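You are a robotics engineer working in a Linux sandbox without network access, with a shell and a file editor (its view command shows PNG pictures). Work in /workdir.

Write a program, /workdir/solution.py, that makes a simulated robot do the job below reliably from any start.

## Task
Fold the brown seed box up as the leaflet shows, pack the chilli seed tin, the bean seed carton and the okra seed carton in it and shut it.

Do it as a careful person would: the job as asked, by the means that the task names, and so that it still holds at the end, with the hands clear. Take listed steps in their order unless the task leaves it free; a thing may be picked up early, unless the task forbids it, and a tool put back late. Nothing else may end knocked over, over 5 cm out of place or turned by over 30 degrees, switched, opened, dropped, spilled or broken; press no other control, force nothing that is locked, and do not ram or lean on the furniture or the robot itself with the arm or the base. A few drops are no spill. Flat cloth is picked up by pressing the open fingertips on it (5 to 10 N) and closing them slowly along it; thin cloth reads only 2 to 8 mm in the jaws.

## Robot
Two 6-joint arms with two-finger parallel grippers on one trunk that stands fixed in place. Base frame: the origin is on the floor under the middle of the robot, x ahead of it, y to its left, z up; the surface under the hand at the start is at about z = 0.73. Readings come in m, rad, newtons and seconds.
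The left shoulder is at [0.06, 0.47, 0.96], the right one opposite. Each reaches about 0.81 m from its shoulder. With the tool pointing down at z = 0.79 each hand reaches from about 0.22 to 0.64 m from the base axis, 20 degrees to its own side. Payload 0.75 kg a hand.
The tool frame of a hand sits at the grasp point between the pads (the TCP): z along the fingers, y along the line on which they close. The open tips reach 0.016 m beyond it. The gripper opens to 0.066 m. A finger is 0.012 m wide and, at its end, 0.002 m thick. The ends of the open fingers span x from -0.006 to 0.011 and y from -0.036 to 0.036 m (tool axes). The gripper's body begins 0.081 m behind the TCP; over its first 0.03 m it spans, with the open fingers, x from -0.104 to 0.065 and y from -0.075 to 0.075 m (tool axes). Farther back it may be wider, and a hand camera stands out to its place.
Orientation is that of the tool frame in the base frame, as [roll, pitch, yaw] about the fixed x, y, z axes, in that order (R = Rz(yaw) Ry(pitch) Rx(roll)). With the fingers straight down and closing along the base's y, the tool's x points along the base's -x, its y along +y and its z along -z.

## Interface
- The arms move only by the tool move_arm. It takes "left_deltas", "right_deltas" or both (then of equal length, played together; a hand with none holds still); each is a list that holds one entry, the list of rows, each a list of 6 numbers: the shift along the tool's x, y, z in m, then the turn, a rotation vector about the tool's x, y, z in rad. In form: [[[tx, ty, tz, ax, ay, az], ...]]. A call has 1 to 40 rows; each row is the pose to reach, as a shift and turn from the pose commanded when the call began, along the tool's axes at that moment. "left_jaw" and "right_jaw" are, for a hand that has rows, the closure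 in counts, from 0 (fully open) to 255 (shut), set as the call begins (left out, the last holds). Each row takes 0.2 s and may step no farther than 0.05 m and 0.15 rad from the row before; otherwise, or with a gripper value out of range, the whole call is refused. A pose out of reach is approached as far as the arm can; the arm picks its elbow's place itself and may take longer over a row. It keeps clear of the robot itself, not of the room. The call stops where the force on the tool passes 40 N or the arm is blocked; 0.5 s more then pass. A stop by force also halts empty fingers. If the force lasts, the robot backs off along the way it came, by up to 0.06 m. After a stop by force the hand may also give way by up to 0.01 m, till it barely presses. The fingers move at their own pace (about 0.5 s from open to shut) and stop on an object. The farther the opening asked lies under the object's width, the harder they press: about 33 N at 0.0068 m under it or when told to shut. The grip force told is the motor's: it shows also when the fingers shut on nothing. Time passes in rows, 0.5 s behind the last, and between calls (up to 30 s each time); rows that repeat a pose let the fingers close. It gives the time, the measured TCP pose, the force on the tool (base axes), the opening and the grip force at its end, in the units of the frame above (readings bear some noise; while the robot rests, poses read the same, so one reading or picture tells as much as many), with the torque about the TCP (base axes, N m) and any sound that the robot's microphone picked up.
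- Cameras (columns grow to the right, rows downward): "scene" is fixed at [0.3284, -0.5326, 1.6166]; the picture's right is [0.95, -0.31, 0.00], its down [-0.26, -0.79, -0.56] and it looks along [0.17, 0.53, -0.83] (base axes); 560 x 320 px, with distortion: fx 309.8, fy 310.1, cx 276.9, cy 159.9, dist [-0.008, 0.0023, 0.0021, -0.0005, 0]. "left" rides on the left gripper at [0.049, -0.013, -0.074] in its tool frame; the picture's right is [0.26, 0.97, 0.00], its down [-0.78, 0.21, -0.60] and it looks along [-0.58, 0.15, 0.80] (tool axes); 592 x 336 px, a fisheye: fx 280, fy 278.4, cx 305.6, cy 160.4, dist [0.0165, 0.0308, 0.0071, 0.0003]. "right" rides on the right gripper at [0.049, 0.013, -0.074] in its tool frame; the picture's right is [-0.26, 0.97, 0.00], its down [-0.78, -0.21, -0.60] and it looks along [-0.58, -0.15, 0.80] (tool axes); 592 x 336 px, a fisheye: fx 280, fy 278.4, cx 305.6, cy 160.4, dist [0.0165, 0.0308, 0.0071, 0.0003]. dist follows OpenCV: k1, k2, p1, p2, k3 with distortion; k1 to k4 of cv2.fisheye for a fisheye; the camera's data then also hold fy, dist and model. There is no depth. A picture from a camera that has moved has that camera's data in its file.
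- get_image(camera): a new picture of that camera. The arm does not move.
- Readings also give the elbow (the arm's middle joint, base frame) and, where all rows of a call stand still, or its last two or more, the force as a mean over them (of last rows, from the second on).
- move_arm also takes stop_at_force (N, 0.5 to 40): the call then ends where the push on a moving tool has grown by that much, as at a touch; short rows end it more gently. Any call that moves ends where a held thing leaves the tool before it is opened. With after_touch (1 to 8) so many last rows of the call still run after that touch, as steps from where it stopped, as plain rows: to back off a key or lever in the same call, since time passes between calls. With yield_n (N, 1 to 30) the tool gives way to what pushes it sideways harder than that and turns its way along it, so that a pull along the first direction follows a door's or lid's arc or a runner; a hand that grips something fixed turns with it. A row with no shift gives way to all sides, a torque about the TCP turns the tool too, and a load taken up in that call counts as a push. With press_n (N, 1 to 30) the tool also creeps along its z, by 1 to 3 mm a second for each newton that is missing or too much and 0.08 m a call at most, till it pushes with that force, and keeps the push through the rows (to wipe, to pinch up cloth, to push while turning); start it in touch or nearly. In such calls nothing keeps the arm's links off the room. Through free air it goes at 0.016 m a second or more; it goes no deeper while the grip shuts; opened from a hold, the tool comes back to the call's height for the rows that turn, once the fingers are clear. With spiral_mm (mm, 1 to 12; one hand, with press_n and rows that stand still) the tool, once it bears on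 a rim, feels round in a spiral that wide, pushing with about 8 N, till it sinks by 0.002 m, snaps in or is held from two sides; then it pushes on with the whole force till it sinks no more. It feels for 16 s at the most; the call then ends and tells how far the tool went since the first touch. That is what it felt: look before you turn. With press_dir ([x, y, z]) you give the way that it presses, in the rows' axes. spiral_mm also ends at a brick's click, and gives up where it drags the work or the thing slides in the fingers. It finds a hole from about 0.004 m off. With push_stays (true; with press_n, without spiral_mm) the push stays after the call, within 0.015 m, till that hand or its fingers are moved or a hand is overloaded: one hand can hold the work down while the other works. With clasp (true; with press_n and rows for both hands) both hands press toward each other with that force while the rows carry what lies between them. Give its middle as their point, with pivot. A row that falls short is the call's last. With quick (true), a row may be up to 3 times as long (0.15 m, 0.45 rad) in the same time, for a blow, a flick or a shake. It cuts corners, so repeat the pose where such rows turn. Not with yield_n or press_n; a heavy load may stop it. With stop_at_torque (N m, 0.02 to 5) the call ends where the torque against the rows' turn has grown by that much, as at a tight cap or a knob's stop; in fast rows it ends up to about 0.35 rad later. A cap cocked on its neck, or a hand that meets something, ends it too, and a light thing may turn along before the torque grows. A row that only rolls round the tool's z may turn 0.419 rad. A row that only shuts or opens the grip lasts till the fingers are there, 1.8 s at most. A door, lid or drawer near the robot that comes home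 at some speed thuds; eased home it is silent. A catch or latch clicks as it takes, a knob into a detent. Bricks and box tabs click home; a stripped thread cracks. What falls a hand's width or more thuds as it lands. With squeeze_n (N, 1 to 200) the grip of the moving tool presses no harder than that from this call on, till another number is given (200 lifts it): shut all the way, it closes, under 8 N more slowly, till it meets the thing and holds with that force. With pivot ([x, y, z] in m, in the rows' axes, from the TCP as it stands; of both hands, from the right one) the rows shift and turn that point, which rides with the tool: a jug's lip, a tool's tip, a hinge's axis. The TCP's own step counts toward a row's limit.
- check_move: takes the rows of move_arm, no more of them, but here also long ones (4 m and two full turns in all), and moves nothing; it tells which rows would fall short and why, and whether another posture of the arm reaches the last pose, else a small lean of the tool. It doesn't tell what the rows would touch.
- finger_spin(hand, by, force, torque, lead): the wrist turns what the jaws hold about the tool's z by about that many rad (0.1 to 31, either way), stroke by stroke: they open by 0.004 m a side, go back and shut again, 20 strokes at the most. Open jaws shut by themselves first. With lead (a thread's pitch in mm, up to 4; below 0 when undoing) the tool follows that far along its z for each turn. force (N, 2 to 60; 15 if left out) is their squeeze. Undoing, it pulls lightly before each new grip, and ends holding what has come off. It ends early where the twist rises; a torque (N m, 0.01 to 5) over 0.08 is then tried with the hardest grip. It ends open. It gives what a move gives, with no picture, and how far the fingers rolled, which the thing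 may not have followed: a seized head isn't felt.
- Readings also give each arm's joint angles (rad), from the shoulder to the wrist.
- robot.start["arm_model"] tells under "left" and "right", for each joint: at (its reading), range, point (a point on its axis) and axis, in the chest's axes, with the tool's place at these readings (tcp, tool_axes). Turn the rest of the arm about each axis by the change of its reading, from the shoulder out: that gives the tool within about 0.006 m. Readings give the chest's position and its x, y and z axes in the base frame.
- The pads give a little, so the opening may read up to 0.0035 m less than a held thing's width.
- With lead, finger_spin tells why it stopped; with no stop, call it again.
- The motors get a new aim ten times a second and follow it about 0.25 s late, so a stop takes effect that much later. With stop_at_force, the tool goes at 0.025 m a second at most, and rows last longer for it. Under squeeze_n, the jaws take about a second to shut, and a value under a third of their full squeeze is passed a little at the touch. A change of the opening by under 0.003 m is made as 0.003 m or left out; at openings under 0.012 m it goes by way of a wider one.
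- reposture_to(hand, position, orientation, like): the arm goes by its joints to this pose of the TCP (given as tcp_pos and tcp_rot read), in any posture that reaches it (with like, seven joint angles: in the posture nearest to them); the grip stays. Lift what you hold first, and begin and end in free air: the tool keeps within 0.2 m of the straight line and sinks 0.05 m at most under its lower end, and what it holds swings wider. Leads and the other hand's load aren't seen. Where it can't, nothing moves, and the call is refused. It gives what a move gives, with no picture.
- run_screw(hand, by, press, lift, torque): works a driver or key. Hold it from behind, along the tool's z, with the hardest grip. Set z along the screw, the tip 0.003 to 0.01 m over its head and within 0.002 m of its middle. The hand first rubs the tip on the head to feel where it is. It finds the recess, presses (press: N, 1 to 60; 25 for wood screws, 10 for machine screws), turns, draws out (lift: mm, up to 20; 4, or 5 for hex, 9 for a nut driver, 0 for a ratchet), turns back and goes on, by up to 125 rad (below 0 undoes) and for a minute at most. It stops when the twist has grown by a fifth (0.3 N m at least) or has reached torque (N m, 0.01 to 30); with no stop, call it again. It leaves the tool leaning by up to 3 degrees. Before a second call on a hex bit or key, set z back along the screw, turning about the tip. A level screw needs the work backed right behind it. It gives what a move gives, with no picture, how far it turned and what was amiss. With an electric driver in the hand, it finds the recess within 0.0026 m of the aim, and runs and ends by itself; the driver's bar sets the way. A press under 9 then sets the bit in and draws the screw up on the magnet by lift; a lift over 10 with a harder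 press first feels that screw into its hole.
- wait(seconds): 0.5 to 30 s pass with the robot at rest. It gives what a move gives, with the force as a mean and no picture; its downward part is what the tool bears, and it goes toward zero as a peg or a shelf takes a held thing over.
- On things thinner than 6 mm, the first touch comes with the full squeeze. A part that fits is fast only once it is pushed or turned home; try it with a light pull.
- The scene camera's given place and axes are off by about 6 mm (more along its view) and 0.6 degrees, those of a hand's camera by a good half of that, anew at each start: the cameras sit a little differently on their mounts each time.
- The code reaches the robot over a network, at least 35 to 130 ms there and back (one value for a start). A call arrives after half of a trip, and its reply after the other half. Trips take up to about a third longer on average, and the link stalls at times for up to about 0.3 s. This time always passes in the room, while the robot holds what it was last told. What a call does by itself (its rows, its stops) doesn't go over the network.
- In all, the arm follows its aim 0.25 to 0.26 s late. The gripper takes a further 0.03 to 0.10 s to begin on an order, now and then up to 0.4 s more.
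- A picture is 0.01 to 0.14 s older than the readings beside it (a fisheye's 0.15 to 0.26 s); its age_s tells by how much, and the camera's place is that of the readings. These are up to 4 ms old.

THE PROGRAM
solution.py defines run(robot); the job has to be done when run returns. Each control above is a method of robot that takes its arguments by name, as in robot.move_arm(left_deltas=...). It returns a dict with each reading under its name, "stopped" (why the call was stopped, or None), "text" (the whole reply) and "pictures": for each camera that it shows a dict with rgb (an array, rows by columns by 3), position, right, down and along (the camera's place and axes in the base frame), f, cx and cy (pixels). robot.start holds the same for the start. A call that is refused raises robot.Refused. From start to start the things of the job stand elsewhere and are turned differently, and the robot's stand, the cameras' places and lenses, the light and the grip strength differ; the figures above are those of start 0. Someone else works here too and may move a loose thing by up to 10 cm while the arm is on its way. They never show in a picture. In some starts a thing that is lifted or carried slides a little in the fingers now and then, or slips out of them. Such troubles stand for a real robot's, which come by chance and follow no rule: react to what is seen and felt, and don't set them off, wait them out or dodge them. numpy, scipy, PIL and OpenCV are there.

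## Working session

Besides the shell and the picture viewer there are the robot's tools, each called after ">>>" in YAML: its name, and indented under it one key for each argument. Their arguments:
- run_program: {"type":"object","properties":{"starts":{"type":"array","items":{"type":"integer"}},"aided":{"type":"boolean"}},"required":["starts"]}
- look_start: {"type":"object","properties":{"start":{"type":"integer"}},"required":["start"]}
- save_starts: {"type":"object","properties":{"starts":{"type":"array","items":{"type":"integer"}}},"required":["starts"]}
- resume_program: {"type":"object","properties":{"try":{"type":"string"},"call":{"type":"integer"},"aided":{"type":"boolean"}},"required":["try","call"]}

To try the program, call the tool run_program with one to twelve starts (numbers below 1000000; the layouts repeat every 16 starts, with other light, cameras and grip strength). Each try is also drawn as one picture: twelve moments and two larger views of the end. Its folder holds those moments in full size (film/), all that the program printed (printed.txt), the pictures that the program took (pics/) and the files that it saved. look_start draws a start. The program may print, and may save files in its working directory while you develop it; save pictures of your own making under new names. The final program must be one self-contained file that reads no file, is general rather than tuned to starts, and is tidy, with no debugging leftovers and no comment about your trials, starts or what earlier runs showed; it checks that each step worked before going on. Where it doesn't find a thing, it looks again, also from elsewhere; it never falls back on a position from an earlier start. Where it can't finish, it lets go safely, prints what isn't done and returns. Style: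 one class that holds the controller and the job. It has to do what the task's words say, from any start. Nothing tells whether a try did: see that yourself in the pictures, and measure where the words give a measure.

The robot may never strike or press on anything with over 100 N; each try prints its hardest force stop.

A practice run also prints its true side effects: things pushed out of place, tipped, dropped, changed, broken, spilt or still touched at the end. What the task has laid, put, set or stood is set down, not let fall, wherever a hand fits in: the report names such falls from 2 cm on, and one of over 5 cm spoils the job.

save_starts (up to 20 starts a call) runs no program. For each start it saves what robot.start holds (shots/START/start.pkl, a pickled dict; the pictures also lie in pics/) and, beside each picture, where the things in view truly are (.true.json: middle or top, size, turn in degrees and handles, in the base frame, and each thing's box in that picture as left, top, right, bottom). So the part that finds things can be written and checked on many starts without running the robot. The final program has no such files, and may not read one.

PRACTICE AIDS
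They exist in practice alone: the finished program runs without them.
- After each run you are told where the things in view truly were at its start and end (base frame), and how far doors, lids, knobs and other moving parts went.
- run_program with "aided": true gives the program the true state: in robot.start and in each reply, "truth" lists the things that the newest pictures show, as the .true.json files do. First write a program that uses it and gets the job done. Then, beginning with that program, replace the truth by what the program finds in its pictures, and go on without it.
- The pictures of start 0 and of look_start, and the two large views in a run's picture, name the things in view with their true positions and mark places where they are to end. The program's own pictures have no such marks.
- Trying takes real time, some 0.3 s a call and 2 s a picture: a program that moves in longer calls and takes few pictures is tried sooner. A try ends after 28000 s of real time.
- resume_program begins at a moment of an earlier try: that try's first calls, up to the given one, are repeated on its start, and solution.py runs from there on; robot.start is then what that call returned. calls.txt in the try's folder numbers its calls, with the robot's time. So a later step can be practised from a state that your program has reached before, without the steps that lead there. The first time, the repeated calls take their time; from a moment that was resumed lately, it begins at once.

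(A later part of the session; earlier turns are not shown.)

>>> run_program:
  starts: [1015,2001,3010,4004,5014,6008,7001,8010]

```text
start 1015: the program ran to its end; ended at 196 s after 99 calls; force stops 7, the hardest at 40 N; side effects: none; picture: runs/087_start1015/film.png
truly, at the start (base frame, m): brown seed box middle [0.357, 0.065, 0.731], turned -161.0 degrees; chilli seed tin middle [0.34, 0.349, 0.74], turned -95.0 degrees; brown seed box inside top [0.357, 0.064, 0.733], turned -161.0 degrees; bean seed carton middle [0.326, -0.299, 0.74], turned -108.0 degrees; okra seed carton middle [0.411, -0.292, 0.74], turned -90.0 degrees; brown seed box right lid wing middle [0.319, -0.148, 0.731], turned to 0.0 degrees (shut 90.0, open 0.0); brown seed box lid flap middle [0.446, -0.192, 0.731], turned to -0.0 degrees (shut 90.0, open 0.0); brown seed box lid middle [0.417, -0.111, 0.731], turned to -0.0 degrees (shut 90.0, open 0.0); brown seed box front wall middle [0.325, 0.156, 0.731], turned to -0.0 degrees (shut 90.0, open 0.0); brown seed box wall top middle [0.316, 0.182, 0.731], turned to -0.0 degrees (shut 90.0, open 0.0); brown seed box inner wall middle [0.308, 0.207, 0.731], turned to 0.0 degrees (shut 90.0, open 0.0); brown seed box right back ear middle [0.279, -0.062, 0.731], turned to 0.0 degrees (shut 90.0, open 0.0); brown seed box right side middle [0.247, 0.027, 0.731], turned to 0.0 degrees (shut 90.0, open 0.0); brown seed box back wall middle [0.388, -0.025, 0.731], turned to -0.0 degrees (shut 90.0, open 0.0); brown seed box right front ear middle [0.216, 0.12, 0.731], turned to -0.0 degrees (shut 90.0, open 0.0); brown seed box left side middle [0.466, 0.103, 0.731], turned to 0.0 degrees (shut 90.0, open 0.0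)
truly, at the end (base frame, m): brown seed box middle [0.347, 0.066, 0.732], turned -110.0 degrees; chilli seed tin middle [0.34, 0.349, 0.74], turned -95.0 degrees; brown seed box inside top [0.349, 0.066, 0.733], turned -110.0 degrees; bean seed carton middle [0.326, -0.299, 0.74], turned -108.0 degrees; okra seed carton middle [0.411, -0.292, 0.74], turned -90.0 degrees; brown seed box left side middle [0.388, 0.175, 0.732], turned to -0.0 degrees (shut 90.0, open 0.0); brown seed box right side middle [0.307, -0.042, 0.732], turned to -0.0 degrees (shut 90.0, open 0.0); brown seed box right back ear middle [0.396, -0.075, 0.732], turned to -0.0 degrees (shut 90.0, open 0.0); brown seed box left back ear middle [0.477, 0.142, 0.732], turned to 0.1 degrees (shut 90.0, open 0.0); brown seed box left front ear middle [0.296, 0.209, 0.732], turned to 0.0 degrees (shut 90.0, open 0.0); brown seed box back wall middle [0.437, 0.033, 0.732], turned to -0.0 degrees (shut 90.0, open 0.0); brown seed box right front ear middle [0.216, -0.008, 0.732], turned to 0.0 degrees (shut 90.0, open 0.0); brown seed box right lid wing middle [0.488, -0.098, 0.732], turned to 0.1 degrees (shut 90.0, open 0.0); brown seed box front wall middle [0.258, 0.1, 0.732], turned to 0.0 degrees (shut 90.0, open 0.0); brown seed box left lid wing middle [0.561, 0.099, 0.732], turned to 0.1 degrees (shut 90.0, open 0.0); brown seed box wall top middle [0.232, 0.109, 0.732], turned to 0.3 degrees (shut 90.0, open 0.0)
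truly, parts that move: brown seed box right lid wing turns from 90 (shut) to 0 (open) degrees: 0 at the start, 0 to 0.2 on the way, 0.1 at the end; brown seed box lid flap turns from 90 (shut) to 0 (open) degrees: -0 at the start, -0 to 0.1 on the way, 0.1 at the end; brown seed box lid turns from 90 (shut) to 0 (open) degrees: -0 at the start, -0 to -0 on the way, 0 at the end; brown seed box front wall turns from 90 (shut) to 0 (open) degrees: -0 at the start, -0 to -0 on the way, 0 at the end; brown seed box wall top turns from 90 (shut) to 0 (open) degrees: -0 at the start, -0 to 0.3 on the way, 0.3 at the end; brown seed box inner wall turns from 90 (shut) to 0 (open) degrees: 0 at the start, 0 to 0 on the way, -0 at the end; brown seed box right back ear turns from 90 (shut) to 0 (open) degrees: 0 at the start, 0 to 0 on the way, -0 at the end; brown seed box right side turns from 90 (shut) to 0 (open) degrees: 0 at the start, 0 to 0 on the way, -0 at the end
Letting go, as a move was cut short: stopped in row 8 (left hand): the force on the tool passed its limit at 40 N (the readings are from after the stop); the commanded pose is now the measured one.
Letting go, as a move was cut short: stopped in row 7 (left hand): the force on the tool passed its limit at 40 N (the readings are from after the stop); the commanded pose is now the measured one.
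Letting go, as a move was cut short: stopped in row 6 (left hand): the force on the tool passed its limit at 40 N (the readings are from after the stop); the commanded pose is now the measured one.
Letting go, as a move was cut short: stopped in row 6 (left hand): the force on the tool passed its limit at 40 N (the readings are from after the stop); the commanded pose is now the measured one.
Letting go, as a move was cut short: stopped in row 6 (left hand): the force on the tool passed its limit at 40 N (the readings are from after the stop); the commanded pose is now the measured one.
Letting go, as a move was cut short: stopped in row 6 (left hand): the force on the tool passed its limit at 40 N (the readings are from after the stop); the commanded pose is now the measured one.
Letting go, as a move was cut short: stopped in row 5 (left hand): the force on the tool passed its limit at 40 N (the readings are from after the stop); the commanded pose is now the measured one.
Gave up, as moving the box did not work. Not done: laying the blank out, folding the sides, folding the ears, folding the front wall, locking the inner wall, folding the flap and the wings, folding the back wall, packing the okra seed carton, packing the bean seed carton, packing the chilli seed tin, shutting the box.

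start 2001: the program ran to its end; ended at 1056 s after 420 calls; force stops 0; side effects: none; picture: runs/087_start2001/film.png
truly, at the start (base frame, m): brown seed box middle [0.47, 0.056, 0.731], turned 157.0 degrees; chilli seed tin middle [0.421, 0.32, 0.74], turned -94.0 degrees; brown seed box inside top [0.469, 0.054, 0.733], turned 157.0 degrees; bean seed carton middle [0.408, -0.302, 0.74], turned -116.0 degrees; okra seed carton middle [0.503, -0.27, 0.74], turned -87.0 degrees; brown seed box lid middle [0.397, -0.115, 0.731], turned to -0.0 degrees (shut 90.0, open 0.0); brown seed box lid flap middle [0.363, -0.194, 0.731], turned to -0.0 degrees (shut 90.0, open 0.0); brown seed box right front ear middle [0.401, 0.191, 0.731], turned to -0.0 degrees (shut 90.0, open 0.0); brown seed box right side middle [0.363, 0.101, 0.731], turned to 0.0 degrees (shut 90.0, open 0.0); brown seed box left lid wing middle [0.492, -0.159, 0.731], turned to 0.0 degrees (shut 90.0, open 0.0); brown seed box right lid wing middle [0.299, -0.077, 0.731], turned to 0.0 degrees (shut 90.0, open 0.0); brown seed box back wall middle [0.432, -0.032, 0.731], turned to -0.0 degrees (shut 90.0, open 0.0); brown seed box front wall middle [0.507, 0.144, 0.731], turned to -0.0 degrees (shut 90.0, open 0.0); brown seed box wall top middle [0.518, 0.169, 0.731], turned to -0.0 degrees (shut 90.0, open 0.0); brown seed box left back ear middle [0.538, -0.077, 0.731], turned to 0.0 degrees (shut 90.0, open 0.0); brown seed box inner wall middle [0.528, 0.194, 0.731], turned to 0.0 degrees (shut 90.0, open 0.0)
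truly, at the end (base frame, m): brown seed box wall top middle [0.39, 0.152, 0.78], turned to 81.0 degrees (shut 90.0, open 0.0); brown seed box back wall middle [0.387, 0.011, 0.756], turned to 87.5 degrees (shut 90.0, open 0.0); brown seed box front wall middle [0.39, 0.155, 0.756], turned to 89.5 degrees (shut 90.0, open 0.0); brown seed box inner wall middle [0.39, 0.148, 0.757], turned to 98.1 degrees (shut 90.0, open 0.0); brown seed box lid flap middle [0.39, 0.143, 0.756], turned to 85.7 degrees (shut 90.0, open 0.0); brown seed box lid middle [0.389, 0.076, 0.778], turned to 94.0 degrees (shut 90.0, open 0.0); brown seed box left side middle [0.48, 0.082, 0.756], turned to 89.9 degrees (shut 90.0, open 0.0); brown seed box right side middle [0.297, 0.085, 0.756], turned to 89.7 degrees (shut 90.0, open 0.0)
truly, parts that move: brown seed box lid turns from 90 (shut) to 0 (open) degrees: -0 at the start, -0.4 to 94 on the way, 94 at the end; brown seed box lid flap turns from 90 (shut) to 0 (open) degrees: -0 at the start, -0 to 119.2 on the way, 85.7 at the end; brown seed box right front ear turns from 90 (shut) to 0 (open) degrees: -0 at the start, -28.6 to 148.3 on the way, 89.6 at the end; brown seed box right side turns from 90 (shut) to 0 (open) degrees: 0 at the start, 0 to 148.5 on the way, 89.7 at the end; brown seed box left lid wing turns from 90 (shut) to 0 (open) degrees: 0 at the start, 0 to 169.5 on the way, 97 at the end; brown seed box right lid wing turns from 90 (shut) to 0 (open) degrees: 0 at the start, 0 to 164.3 on the way, 94.4 at the end; brown seed box back wall turns from 90 (shut) to 0 (open) degrees: -0 at the start, -2.6 to 90.5 on the way, 87.5 at the end; brown seed box front wall turns from 90 (shut) to 0 (open) degrees: -0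 at the start, -0 to 90.3 on the way, 89.5 at the end
The box is folded, packed and shut.

start 3010: the program ran to its end; ended at 1004 s after 403 calls; force stops 0; side effects: none; picture: runs/087_start3010/film.png
truly, at the start (base frame, m): brown seed box middle [0.3, 0.098, 0.731], turned -50.0 degrees; chilli seed tin middle [0.334, 0.417, 0.74], turned -92.0 degrees; brown seed box inside top [0.301, 0.099, 0.733], turned -50.0 degrees; bean seed carton middle [0.289, -0.208, 0.74], turned -99.0 degrees; okra seed carton middle [0.383, -0.216, 0.74], turned -76.0 degrees; brown seed box right front ear middle [0.3, -0.053, 0.731], turned to -0.0 degrees (shut 90.0, open 0.0); brown seed box wall top middle [0.206, 0.018, 0.731], turned to -0.0 degrees (shut 90.0, open 0.0); brown seed box front wall middle [0.227, 0.036, 0.731], turned to -0.0 degrees (shut 90.0, open 0.0); brown seed box right side middle [0.375, 0.01, 0.731], turned to 0.0 degrees (shut 90.0, open 0.0); brown seed box inner wall middle [0.185, 0.001, 0.731], turned to -0.0 degrees (shut 90.0, open 0.0); brown seed box right back ear middle [0.447, 0.072, 0.731], turned to 0.0 degrees (shut 90.0, open 0.0); brown seed box left front ear middle [0.151, 0.123, 0.731], turned to -0.0 degrees (shut 90.0, open 0.0); brown seed box back wall middle [0.373, 0.16, 0.731], turned to -0.0 degrees (shut 90.0, open 0.0); brown seed box left lid wing middle [0.376, 0.301, 0.731], turned to 0.0 degrees (shut 90.0, open 0.0); brown seed box left side middle [0.225, 0.186, 0.731], turned to 0.0 degrees (shut 90.0, open 0.0); brown seed box lid flap middle [0.507, 0.275, 0.731], turned to -0.0 degrees (shut 90.0, open 0.0)
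truly, at the end (base frame, m): brown seed box wall top middle [0.387, 0.157, 0.78], turned to 81.2 degrees (shut 90.0, open 0.0); brown seed box front wall middle [0.387, 0.161, 0.756], turned to 89.5 degrees (shut 90.0, open 0.0); brown seed box inner wall middle [0.387, 0.154, 0.757], turned to 97.8 degrees (shut 90.0, open 0.0); brown seed box back wall middle [0.385, 0.016, 0.756], turned to 87.5 degrees (shut 90.0, open 0.0); brown seed box lid flap middle [0.387, 0.149, 0.756], turned to 85.7 degrees (shut 90.0, open 0.0); brown seed box lid middle [0.386, 0.082, 0.778], turned to 94.0 degrees (shut 90.0, open 0.0); brown seed box right lid wing middle [0.301, 0.086, 0.76], turned to 96.9 degrees (shut 90.0, open 0.0); brown seed box left side middle [0.478, 0.087, 0.756], turned to 89.8 degrees (shut 90.0, open 0.0); brown seed box right side middle [0.294, 0.09, 0.756], turned to 89.7 degrees (shut 90.0, open 0.0); box leaflet middle [0.781, 0.211, 0.867], turned -94.0 degrees; blue cloth middle [0.489, -0.389, 0.747], its own corners [[0.475, -0.384, 0.731], [0.542, -0.405, 0.731], [0.606, -0.356, 0.731], [0.414, -0.334, 0.731]], 28% lying open
truly, parts that move: brown seed box right front ear turns from 90 (shut) to 0 (open) degrees: -0 at the start, -35.4 to 148.5 on the way, 89.6 at the end; brown seed box wall top turns from 90 (shut) to 0 (open) degrees: -0 at the start, -0 to 97 on the way, 81.2 at the end; brown seed box front wall turns from 90 (shut) to 0 (open) degrees: -0 at the start, -0 to 90.2 on the way, 89.5 at the end; brown seed box right side turns from 90 (shut) to 0 (open) degrees: 0 at the start, 0 to 150 on the way, 89.7 at the end; brown seed box inner wall turns from 90 (shut) to 0 (open) degrees: -0 at the start, -0 to 109.9 on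 the way, 97.8 at the end; brown seed box right back ear turns from 90 (shut) to 0 (open) degrees: 0 at the start, -35.9 to 147.1 on the way, 89.4 at the end; brown seed box left front ear turns from 90 (shut) to 0 (open) degrees: -0 at the start, -32.1 to 147.8 on the way, 89.6 at the end; brown seed box back wall turns from 90 (shut) to 0 (open) degrees: -0 at the start, -2.7 to 90.5 on the way, 87.5 at the end
The box is folded, packed and shut.

start 4004: the program ran to its end; ended at 1046 s after 412 calls; force stops 0; side effects: none; picture: runs/087_start4004/film.png
truly, at the start (base frame, m): brown seed box middle [0.349, 0.12, 0.731], turned 150.0 degrees; chilli seed tin middle [0.421, 0.349, 0.74], turned -75.0 degrees; brown seed box inside top [0.348, 0.118, 0.733], turned 150.0 degrees; bean seed carton middle [0.338, -0.237, 0.74], turned -112.0 degrees; okra seed carton middle [0.461, -0.278, 0.74], turned -84.0 degrees; brown seed box left lid wing middle [0.345, -0.097, 0.731], turned to 0.0 degrees (shut 90.0, open 0.0); brown seed box left back ear middle [0.401, -0.021, 0.731], turned to 0.0 degrees (shut 90.0, open 0.0); brown seed box lid middle [0.256, -0.041, 0.731], turned to -0.0 degrees (shut 90.0, open 0.0); brown seed box lid flap middle [0.212, -0.116, 0.731], turned to -0.0 degrees (shut 90.0, open 0.0); brown seed box back wall middle [0.301, 0.037, 0.731], turned to -0.0 degrees (shut 90.0, open 0.0); brown seed box left side middle [0.449, 0.061, 0.731], turned to -0.0 degrees (shut 90.0, open 0.0); brown seed box right lid wing middle [0.163, 0.009, 0.731], turned to 0.0 degrees (shut 90.0, open 0.0); brown seed box right side middle [0.249, 0.178, 0.731], turned to 0.0 degrees (shut 90.0, open 0.0); brown seed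 box front wall middle [0.398, 0.202, 0.731], turned to -0.0 degrees (shut 90.0, open 0.0); brown seed box right front ear middle [0.299, 0.262, 0.731], turned to -0.0 degrees (shut 90.0, open 0.0); brown seed box right back ear middle [0.202, 0.095, 0.731], turned to 0.0 degrees (shut 90.0, open 0.0)
truly, at the end (base frame, m): brown seed box wall top middle [0.399, 0.149, 0.78], turned to 80.6 degrees (shut 90.0, open 0.0); brown seed box back wall middle [0.394, 0.008, 0.756], turned to 87.5 degrees (shut 90.0, open 0.0); brown seed box front wall middle [0.399, 0.153, 0.756], turned to 89.5 degrees (shut 90.0, open 0.0); brown seed box inner wall middle [0.399, 0.145, 0.757], turned to 98.4 degrees (shut 90.0, open 0.0); brown seed box lid flap middle [0.399, 0.141, 0.756], turned to 85.6 degrees (shut 90.0, open 0.0); brown seed box lid middle [0.397, 0.074, 0.778], turned to 94.1 degrees (shut 90.0, open 0.0); brown seed box right side middle [0.305, 0.084, 0.756], turned to 89.8 degrees (shut 90.0, open 0.0); brown seed box left side middle [0.488, 0.078, 0.756], turned to 89.7 degrees (shut 90.0, open 0.0); box leaflet middle [0.834, 0.214, 0.867], turned -107.0 degrees
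truly, parts that move: brown seed box left lid wing turns from 90 (shut) to 0 (open) degrees: 0 at the start, 0 to 165 on the way, 94.5 at the end; brown seed box left back ear turns from 90 (shut) to 0 (open) degrees: 0 at the start, -29.4 to 147.7 on the way, 89.4 at the end; brown seed box lid turns from 90 (shut) to 0 (open) degrees: -0 at the start, -0.1 to 94.1 on the way, 94.1 at the end; brown seed box lid flap turns from 90 (shut) to 0 (open) degrees: -0 at the start, -0 to 113.7 on the way, 85.6 at the end; brown seed box back wall turns from 90 (shut) to 0 (open) degrees: -0 at the start, -2.6 to 90.5 on the way, 87.5 at the end; brown seed box left side turns from 90 (shut) to 0 (open) degrees: -0 at the start, -0 to 148.5 on the way, 89.7 at the end; brown seed box right lid wing turns from 90 (shut) to 0 (open) degrees: 0 at the start, 0 to 166.2 on the way, 95.7 at the end; brown seed box right side turns from 90 (shut) to 0 (open) degrees: 0 at the start, 0 to 149.6 on the way, 89.8 at the end
The box is folded, packed and shut.

start 5014: the program ran to its end; ended at 1091 s after 442 calls; force stops 0; side effects: none; picture: runs/087_start5014/film.png
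truly, at the start (base frame, m): brown seed box middle [0.451, 0.059, 0.731], turned -164.0 degrees; chilli seed tin middle [0.521, 0.326, 0.74], turned -115.0 degrees; brown seed box inside top [0.452, 0.057, 0.733], turned -164.0 degrees; bean seed carton middle [0.461, -0.313, 0.74], turned -104.0 degrees; okra seed carton middle [0.557, -0.276, 0.74], turned -87.0 degrees; brown seed box right lid wing middle [0.404, -0.152, 0.731], turned to 0.0 degrees (shut 90.0, open 0.0); brown seed box right front ear middle [0.313, 0.12, 0.731], turned to -0.0 degrees (shut 90.0, open 0.0); brown seed box right side middle [0.341, 0.026, 0.731], turned to 0.0 degrees (shut 90.0, open 0.0); brown seed box right back ear middle [0.368, -0.065, 0.731], turned to 0.0 degrees (shut 90.0, open 0.0); brown seed box lid middle [0.504, -0.12, 0.731], turned to -0.0 degrees (shut 90.0, open 0.0); brown seed box lid flap middle [0.528, -0.202, 0.731], turned to -0.0 degrees (shut 90.0, open 0.0); brown seed box front wall middle [0.425, 0.151, 0.731], turned to -0.0 degrees (shut 90.0, open 0.0); brown seed box wall top middle [0.417, 0.177, 0.731], turned to -0.0 degrees (shut 90.0, open 0.0); brown seed box inner wall middle [0.409, 0.203, 0.731], turned to 0.0 degrees (shut 90.0, open 0.0); brown seed box back wall middle [0.478, -0.033, 0.731], turned to -0.0 degrees (shut 90.0, open 0.0); brown seed box left lid wing middle [0.606, -0.093, 0.731], turned to 0.0 degrees (shut 90.0, open 0.0)
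truly, at the end (base frame, m): brown seed box wall top middle [0.391, 0.152, 0.78], turned to 80.9 degrees (shut 90.0, open 0.0); brown seed box back wall middle [0.385, 0.011, 0.756], turned to 87.5 degrees (shut 90.0, open 0.0); brown seed box front wall middle [0.391, 0.155, 0.756], turned to 89.5 degrees (shut 90.0, open 0.0); brown seed box inner wall middle [0.391, 0.148, 0.757], turned to 98.2 degrees (shut 90.0, open 0.0); brown seed box lid flap middle [0.391, 0.143, 0.756], turned to 85.7 degrees (shut 90.0, open 0.0); brown seed box lid middle [0.388, 0.076, 0.778], turned to 94.0 degrees (shut 90.0, open 0.0); brown seed box left side middle [0.48, 0.08, 0.756], turned to 89.7 degrees (shut 90.0, open 0.0); brown seed box right side middle [0.297, 0.087, 0.756], turned to 90.3 degrees (shut 90.0, open 0.0)
truly, parts that move: brown seed box right lid wing turns from 90 (shut) to 0 (open) degrees: 0 at the start, 0 to 170.2 on the way, 95.7 at the end; brown seed box right front ear turns from 90 (shut) to 0 (open) degrees: -0 at the start, -27.8 to 148.4 on the way, 89.6 at the end; brown seed box right side turns from 90 (shut) to 0 (open) degrees: 0 at the start, 0 to 148.1 on the way, 90.3 at the end; brown seed box right back ear turns from 90 (shut) to 0 (open) degrees: 0 at the start, -27.8 to 145 on the way, 89.4 at the end; brown seed box lid turns from 90 (shut) to 0 (open) degrees: -0 at the start, -0.6 to 94 on the way, 94 at the end; brown seed box lid flap turns from 90 (shut) to 0 (open) degrees: -0 at the start, -0 to 113.5 on the way, 85.7 at the end; brown seed box front wall turns from 90 (shut) to 0 (open) degrees: -0 at the start, -55.5 to 90.2 on the way, 89.5 at the end; brown seed box wall top turns from 90 (shut) to 0 (open) degrees: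 -0 at the start, -0.1 to 96.9 on the way, 80.9 at the end
The box is folded, packed and shut.

start 6008: the program ran to its end; ended at 1024 s after 412 calls; force stops 0; side effects: none; picture: runs/087_start6008/film.png
truly, at the start (base frame, m): brown seed box middle [0.361, 0.052, 0.731], turned -176.0 degrees; chilli seed tin middle [0.416, 0.306, 0.74], turned -98.0 degrees; brown seed box inside top [0.362, 0.051, 0.733], turned -176.0 degrees; bean seed carton middle [0.369, -0.314, 0.74], turned -72.0 degrees; okra seed carton middle [0.454, -0.296, 0.74], turned -98.0 degrees; brown seed box lid flap middle [0.381, -0.219, 0.731], turned to -0.0 degrees (shut 90.0, open 0.0); brown seed box left lid wing middle [0.48, -0.129, 0.731], turned to 0.0 degrees (shut 90.0, open 0.0); blue cloth middle [0.539, -0.489, 0.747], its own corners [[0.525, -0.484, 0.731], [0.592, -0.505, 0.731], [0.656, -0.456, 0.731], [0.464, -0.434, 0.731]], 28% lying open; brown seed box lid middle [0.375, -0.133, 0.731], turned to -0.0 degrees (shut 90.0, open 0.0); brown seed box front wall middle [0.354, 0.148, 0.731], turned to -0.0 degrees (shut 90.0, open 0.0); brown seed box wall top middle [0.352, 0.175, 0.731], turned to -0.0 degrees (shut 90.0, open 0.0); brown seed box inner wall middle [0.35, 0.202, 0.731], turned to 0.0 degrees (shut 90.0, open 0.0); brown seed box right front ear middle [0.239, 0.141, 0.731], turned to -0.0 degrees (shut 90.0, open 0.0); brown seed box right side middle [0.246, 0.044, 0.731], turned to 0.0 degrees (shut 90.0, open 0.0); brown seed box left front ear middle [0.47, 0.158, 0.731], turned to -0.0 degrees (shut 90.0, open 0.0); brown seed box right lid wing middle [0.27, -0.144, 0.731], turned to 0.0 degrees (shut 90.0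, open 0.0)
truly, at the end (base frame, m): brown seed box wall top middle [0.398, 0.146, 0.78], turned to 79.0 degrees (shut 90.0, open 0.0); brown seed box front wall middle [0.398, 0.15, 0.756], turned to 89.5 degrees (shut 90.0, open 0.0); brown seed box inner wall middle [0.398, 0.143, 0.757], turned to 100.0 degrees (shut 90.0, open 0.0); brown seed box back wall middle [0.393, 0.005, 0.756], turned to 87.5 degrees (shut 90.0, open 0.0); brown seed box lid flap middle [0.398, 0.138, 0.756], turned to 85.5 degrees (shut 90.0, open 0.0); brown seed box lid middle [0.396, 0.071, 0.777], turned to 94.2 degrees (shut 90.0, open 0.0); brown seed box left side middle [0.487, 0.075, 0.756], turned to 89.8 degrees (shut 90.0, open 0.0); brown seed box right side middle [0.304, 0.081, 0.756], turned to 89.7 degrees (shut 90.0, open 0.0); box leaflet middle [0.823, 0.134, 0.867], turned -79.0 degrees
truly, parts that move: brown seed box lid flap turns from 90 (shut) to 0 (open) degrees: -0 at the start, -0 to 116.4 on the way, 85.5 at the end; brown seed box left lid wing turns from 90 (shut) to 0 (open) degrees: 0 at the start, 0 to 168.9 on the way, 97.1 at the end; brown seed box lid turns from 90 (shut) to 0 (open) degrees: -0 at the start, -0 to 94.2 on the way, 94.2 at the end; brown seed box front wall turns from 90 (shut) to 0 (open) degrees: -0 at the start, -0 to 90.2 on the way, 89.5 at the end; brown seed box wall top turns from 90 (shut) to 0 (open) degrees: -0 at the start, -0 to 96 on the way, 79 at the end; brown seed box inner wall turns from 90 (shut) to 0 (open) degrees: 0 at the start, 0 to 110 on the way, 100 at the end; brown seed box right front ear turns from 90 (shut) to 0 (open) degrees: -0 at the start, -31.3 to 148.4 on the way, 89.6 at the end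; brown seed box right side turns from 90 (shut) to 0 (open) degrees: 0 at the start, 0 to 149.1 on the way, 89.7 at the end
The box is folded, packed and shut.

start 7001: the program ran to its end; ended at 1013 s after 402 calls; force stops 0; side effects: none; picture: runs/087_start7001/film.png
truly, at the start (base frame, m): brown seed box middle [0.408, 0.04, 0.731], turned -168.0 degrees; chilli seed tin middle [0.451, 0.321, 0.74], turned -93.0 degrees; brown seed box inside top [0.409, 0.038, 0.733], turned -168.0 degrees; bean seed carton middle [0.419, -0.319, 0.74], turned -98.0 degrees; okra seed carton middle [0.512, -0.312, 0.74], turned -92.0 degrees; brown seed box front wall middle [0.389, 0.133, 0.731], turned to -0.0 degrees (shut 90.0, open 0.0); brown seed box wall top middle [0.384, 0.16, 0.731], turned to -0.0 degrees (shut 90.0, open 0.0); brown seed box inner wall middle [0.378, 0.187, 0.731], turned to 0.0 degrees (shut 90.0, open 0.0); brown seed box left front ear middle [0.502, 0.158, 0.731], turned to -0.0 degrees (shut 90.0, open 0.0); brown seed box right front ear middle [0.276, 0.112, 0.731], turned to -0.0 degrees (shut 90.0, open 0.0); brown seed box left side middle [0.522, 0.063, 0.731], turned to 0.0 degrees (shut 90.0, open 0.0); brown seed box right side middle [0.295, 0.016, 0.731], turned to 0.0 degrees (shut 90.0, open 0.0); brown seed box right lid wing middle [0.343, -0.167, 0.731], turned to 0.0 degrees (shut 90.0, open 0.0); brown seed box back wall middle [0.428, -0.054, 0.731], turned to -0.0 degrees (shut 90.0, open 0.0); brown seed box lid middle [0.446, -0.143, 0.731], turned to -0.0 degrees (shut 90.0, open 0.0); brown seed box lid flap middle [0.463, -0.227, 0.731], turned to -0.0 degrees (shut 90.0, open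 0.0)
truly, at the end (base frame, m): brown seed box inside top [0.389, 0.077, 0.733], turned 179.0 degrees; brown seed box wall top middle [0.39, 0.148, 0.78], turned to 81.8 degrees (shut 90.0, open 0.0); brown seed box front wall middle [0.391, 0.151, 0.756], turned to 89.5 degrees (shut 90.0, open 0.0); brown seed box inner wall middle [0.39, 0.144, 0.757], turned to 97.3 degrees (shut 90.0, open 0.0); brown seed box back wall middle [0.387, 0.007, 0.756], turned to 87.8 degrees (shut 90.0, open 0.0); brown seed box lid flap middle [0.39, 0.139, 0.753], turned to 84.7 degrees (shut 90.0, open 0.0); brown seed box lid middle [0.389, 0.072, 0.776], turned to 95.0 degrees (shut 90.0, open 0.0); brown seed box left side middle [0.481, 0.077, 0.756], turned to 89.8 degrees (shut 90.0, open 0.0); brown seed box right side middle [0.297, 0.081, 0.756], turned to 89.7 degrees (shut 90.0, open 0.0)
truly, parts that move: brown seed box front wall turns from 90 (shut) to 0 (open) degrees: -0 at the start, -0 to 90.1 on the way, 89.5 at the end; brown seed box wall top turns from 90 (shut) to 0 (open) degrees: -0 at the start, -0 to 96.9 on the way, 81.8 at the end; brown seed box inner wall turns from 90 (shut) to 0 (open) degrees: 0 at the start, 0 to 109.8 on the way, 97.3 at the end; brown seed box left front ear turns from 90 (shut) to 0 (open) degrees: -0 at the start, -33.3 to 148.5 on the way, 89.6 at the end; brown seed box right front ear turns from 90 (shut) to 0 (open) degrees: -0 at the start, -31.3 to 148 on the way, 89.6 at the end; brown seed box left side turns from 90 (shut) to 0 (open) degrees: 0 at the start, 0 to 149.5 on the way, 89.8 at the end; brown seed box right side turns from 90 (shut) to 0 (open) degrees: 0 at the start, 0 to 149.1 on the way,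 89.7 at the end; brown seed box right lid wing turns from 90 (shut) to 0 (open) degrees: 0 at the start, 0 to 171.2 on the way, 94.6 at the end
The box is folded, packed and shut.

start 8010: the program ran to its end; ended at 1021 s after 411 calls; force stops 0; side effects: none; picture: runs/087_start8010/film.png
truly, at the start (base frame, m): brown seed box middle [0.445, 0.115, 0.731], turned 171.0 degrees; chilli seed tin middle [0.392, 0.349, 0.74], turned -96.0 degrees; brown seed box inside top [0.445, 0.113, 0.733], turned 171.0 degrees; bean seed carton middle [0.367, -0.229, 0.74], turned -99.0 degrees; okra seed carton middle [0.464, -0.248, 0.74], turned -125.0 degrees; brown seed box right side middle [0.331, 0.134, 0.731], turned to 0.0 degrees (shut 90.0, open 0.0); brown seed box right front ear middle [0.347, 0.23, 0.731], turned to -0.0 degrees (shut 90.0, open 0.0); brown seed box right back ear middle [0.315, 0.04, 0.731], turned to 0.0 degrees (shut 90.0, open 0.0); brown seed box front wall middle [0.461, 0.209, 0.731], turned to -0.0 degrees (shut 90.0, open 0.0); brown seed box back wall middle [0.429, 0.02, 0.731], turned to -0.0 degrees (shut 90.0, open 0.0); brown seed box wall top middle [0.465, 0.236, 0.731], turned to -0.0 degrees (shut 90.0, open 0.0); brown seed box inner wall middle [0.47, 0.263, 0.731], turned to 0.0 degrees (shut 90.0, open 0.0); brown seed box right lid wing middle [0.31, -0.055, 0.731], turned to 0.0 degrees (shut 90.0, open 0.0); brown seed box lid middle [0.414, -0.069, 0.731], turned to -0.0 degrees (shut 90.0, open 0.0); brown seed box lid flap middle [0.4, -0.154, 0.731], turned to -0.0 degrees (shut 90.0, open 0.0); brown seed box left side middle [0.559, 0.096, 0.731], turned to 0.0 degrees (shut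 90.0, open 0.0)
truly, at the end (base frame, m): brown seed box wall top middle [0.394, 0.148, 0.78], turned to 80.7 degrees (shut 90.0, open 0.0); brown seed box back wall middle [0.392, 0.006, 0.756], turned to 87.5 degrees (shut 90.0, open 0.0); brown seed box front wall middle [0.394, 0.151, 0.756], turned to 89.5 degrees (shut 90.0, open 0.0); brown seed box inner wall middle [0.394, 0.144, 0.757], turned to 98.3 degrees (shut 90.0, open 0.0); brown seed box lid flap middle [0.394, 0.139, 0.754], turned to 85.0 degrees (shut 90.0, open 0.0); brown seed box lid middle [0.393, 0.072, 0.777], turned to 94.8 degrees (shut 90.0, open 0.0); brown seed box left side middle [0.485, 0.078, 0.756], turned to 89.9 degrees (shut 90.0, open 0.0); brown seed box right side middle [0.301, 0.08, 0.756], turned to 89.6 degrees (shut 90.0, open 0.0); box leaflet middle [0.821, 0.116, 0.867], turned -77.0 degrees
truly, parts that move: brown seed box right side turns from 90 (shut) to 0 (open) degrees: 0 at the start, 0 to 149.4 on the way, 89.6 at the end; brown seed box right front ear turns from 90 (shut) to 0 (open) degrees: -0 at the start, -32.8 to 148.1 on the way, 89.6 at the end; brown seed box right back ear turns from 90 (shut) to 0 (open) degrees: 0 at the start, -33.3 to 146.8 on the way, 89.4 at the end; brown seed box front wall turns from 90 (shut) to 0 (open) degrees: -0 at the start, -0 to 90 on the way, 89.5 at the end; brown seed box back wall turns from 90 (shut) to 0 (open) degrees: -0 at the start, -2.7 to 90.5 on the way, 87.5 at the end; brown seed box wall top turns from 90 (shut) to 0 (open) degrees: -0 at the start, -0 to 97.1 on the way, 80.7 at the end; brown seed box inner wall turns from 90 (shut) to 0 (open) degrees: 0 at the start, 0 to 110 on the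 way, 98.3 at the end; brown seed box right lid wing turns from 90 (shut) to 0 (open) degrees: 0 at the start, 0 to 166.8 on the way, 96 at the end
The box is folded, packed and shut.
```

```bash
cd /workdir && ls runs | tail -20 && ls runs/087_start1015 && cat runs/087_start1015/printed.txt | head -80
```

```text
083_start323
084_start333
084_start334
084_start335
084_start336
084_start341
084_start343
085_start343
086_start338
086_start339
086_start343
086_start359
087_start1015
087_start2001
087_start3010
087_start4004
087_start5014
087_start6008
087_start7001
087_start8010
calls.txt
film
film.png
pics
printed.txt
solution.py
Letting go, as a move was cut short: stopped in row 8 (left hand): the force on the tool passed its limit at 40 N (the readings are from after the stop); the commanded pose is now the measured one.
Letting go, as a move was cut short: stopped in row 7 (left hand): the force on the tool passed its limit at 40 N (the readings are from after the stop); the commanded pose is now the measured one.
Letting go, as a move was cut short: stopped in row 6 (left hand): the force on the tool passed its limit at 40 N (the readings are from after the stop); the commanded pose is now the measured one.
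Letting go, as a move was cut short: stopped in row 6 (left hand): the force on the tool passed its limit at 40 N (the readings are from after the stop); the commanded pose is now the measured one.
Letting go, as a move was cut short: stopped in row 6 (left hand): the force on the tool passed its limit at 40 N (the readings are from after the stop); the commanded pose is now the measured one.
Letting go, as a move was cut short: stopped in row 6 (left hand): the force on the tool passed its limit at 40 N (the readings are from after the stop); the commanded pose is now the measured one.
Letting go, as a move was cut short: stopped in row 5 (left hand): the force on the tool passed its limit at 40 N (the readings are from after the stop); the commanded pose is now the measured one.
Gave up, as moving the box did not work. Not done: laying the blank out, folding the sides, folding the ears, folding the front wall, locking the inner wall, folding the flap and the wings, folding the back wall, packing the okra seed carton, packing the bean seed carton, packing the chilli seed tin, shutting the box.
```

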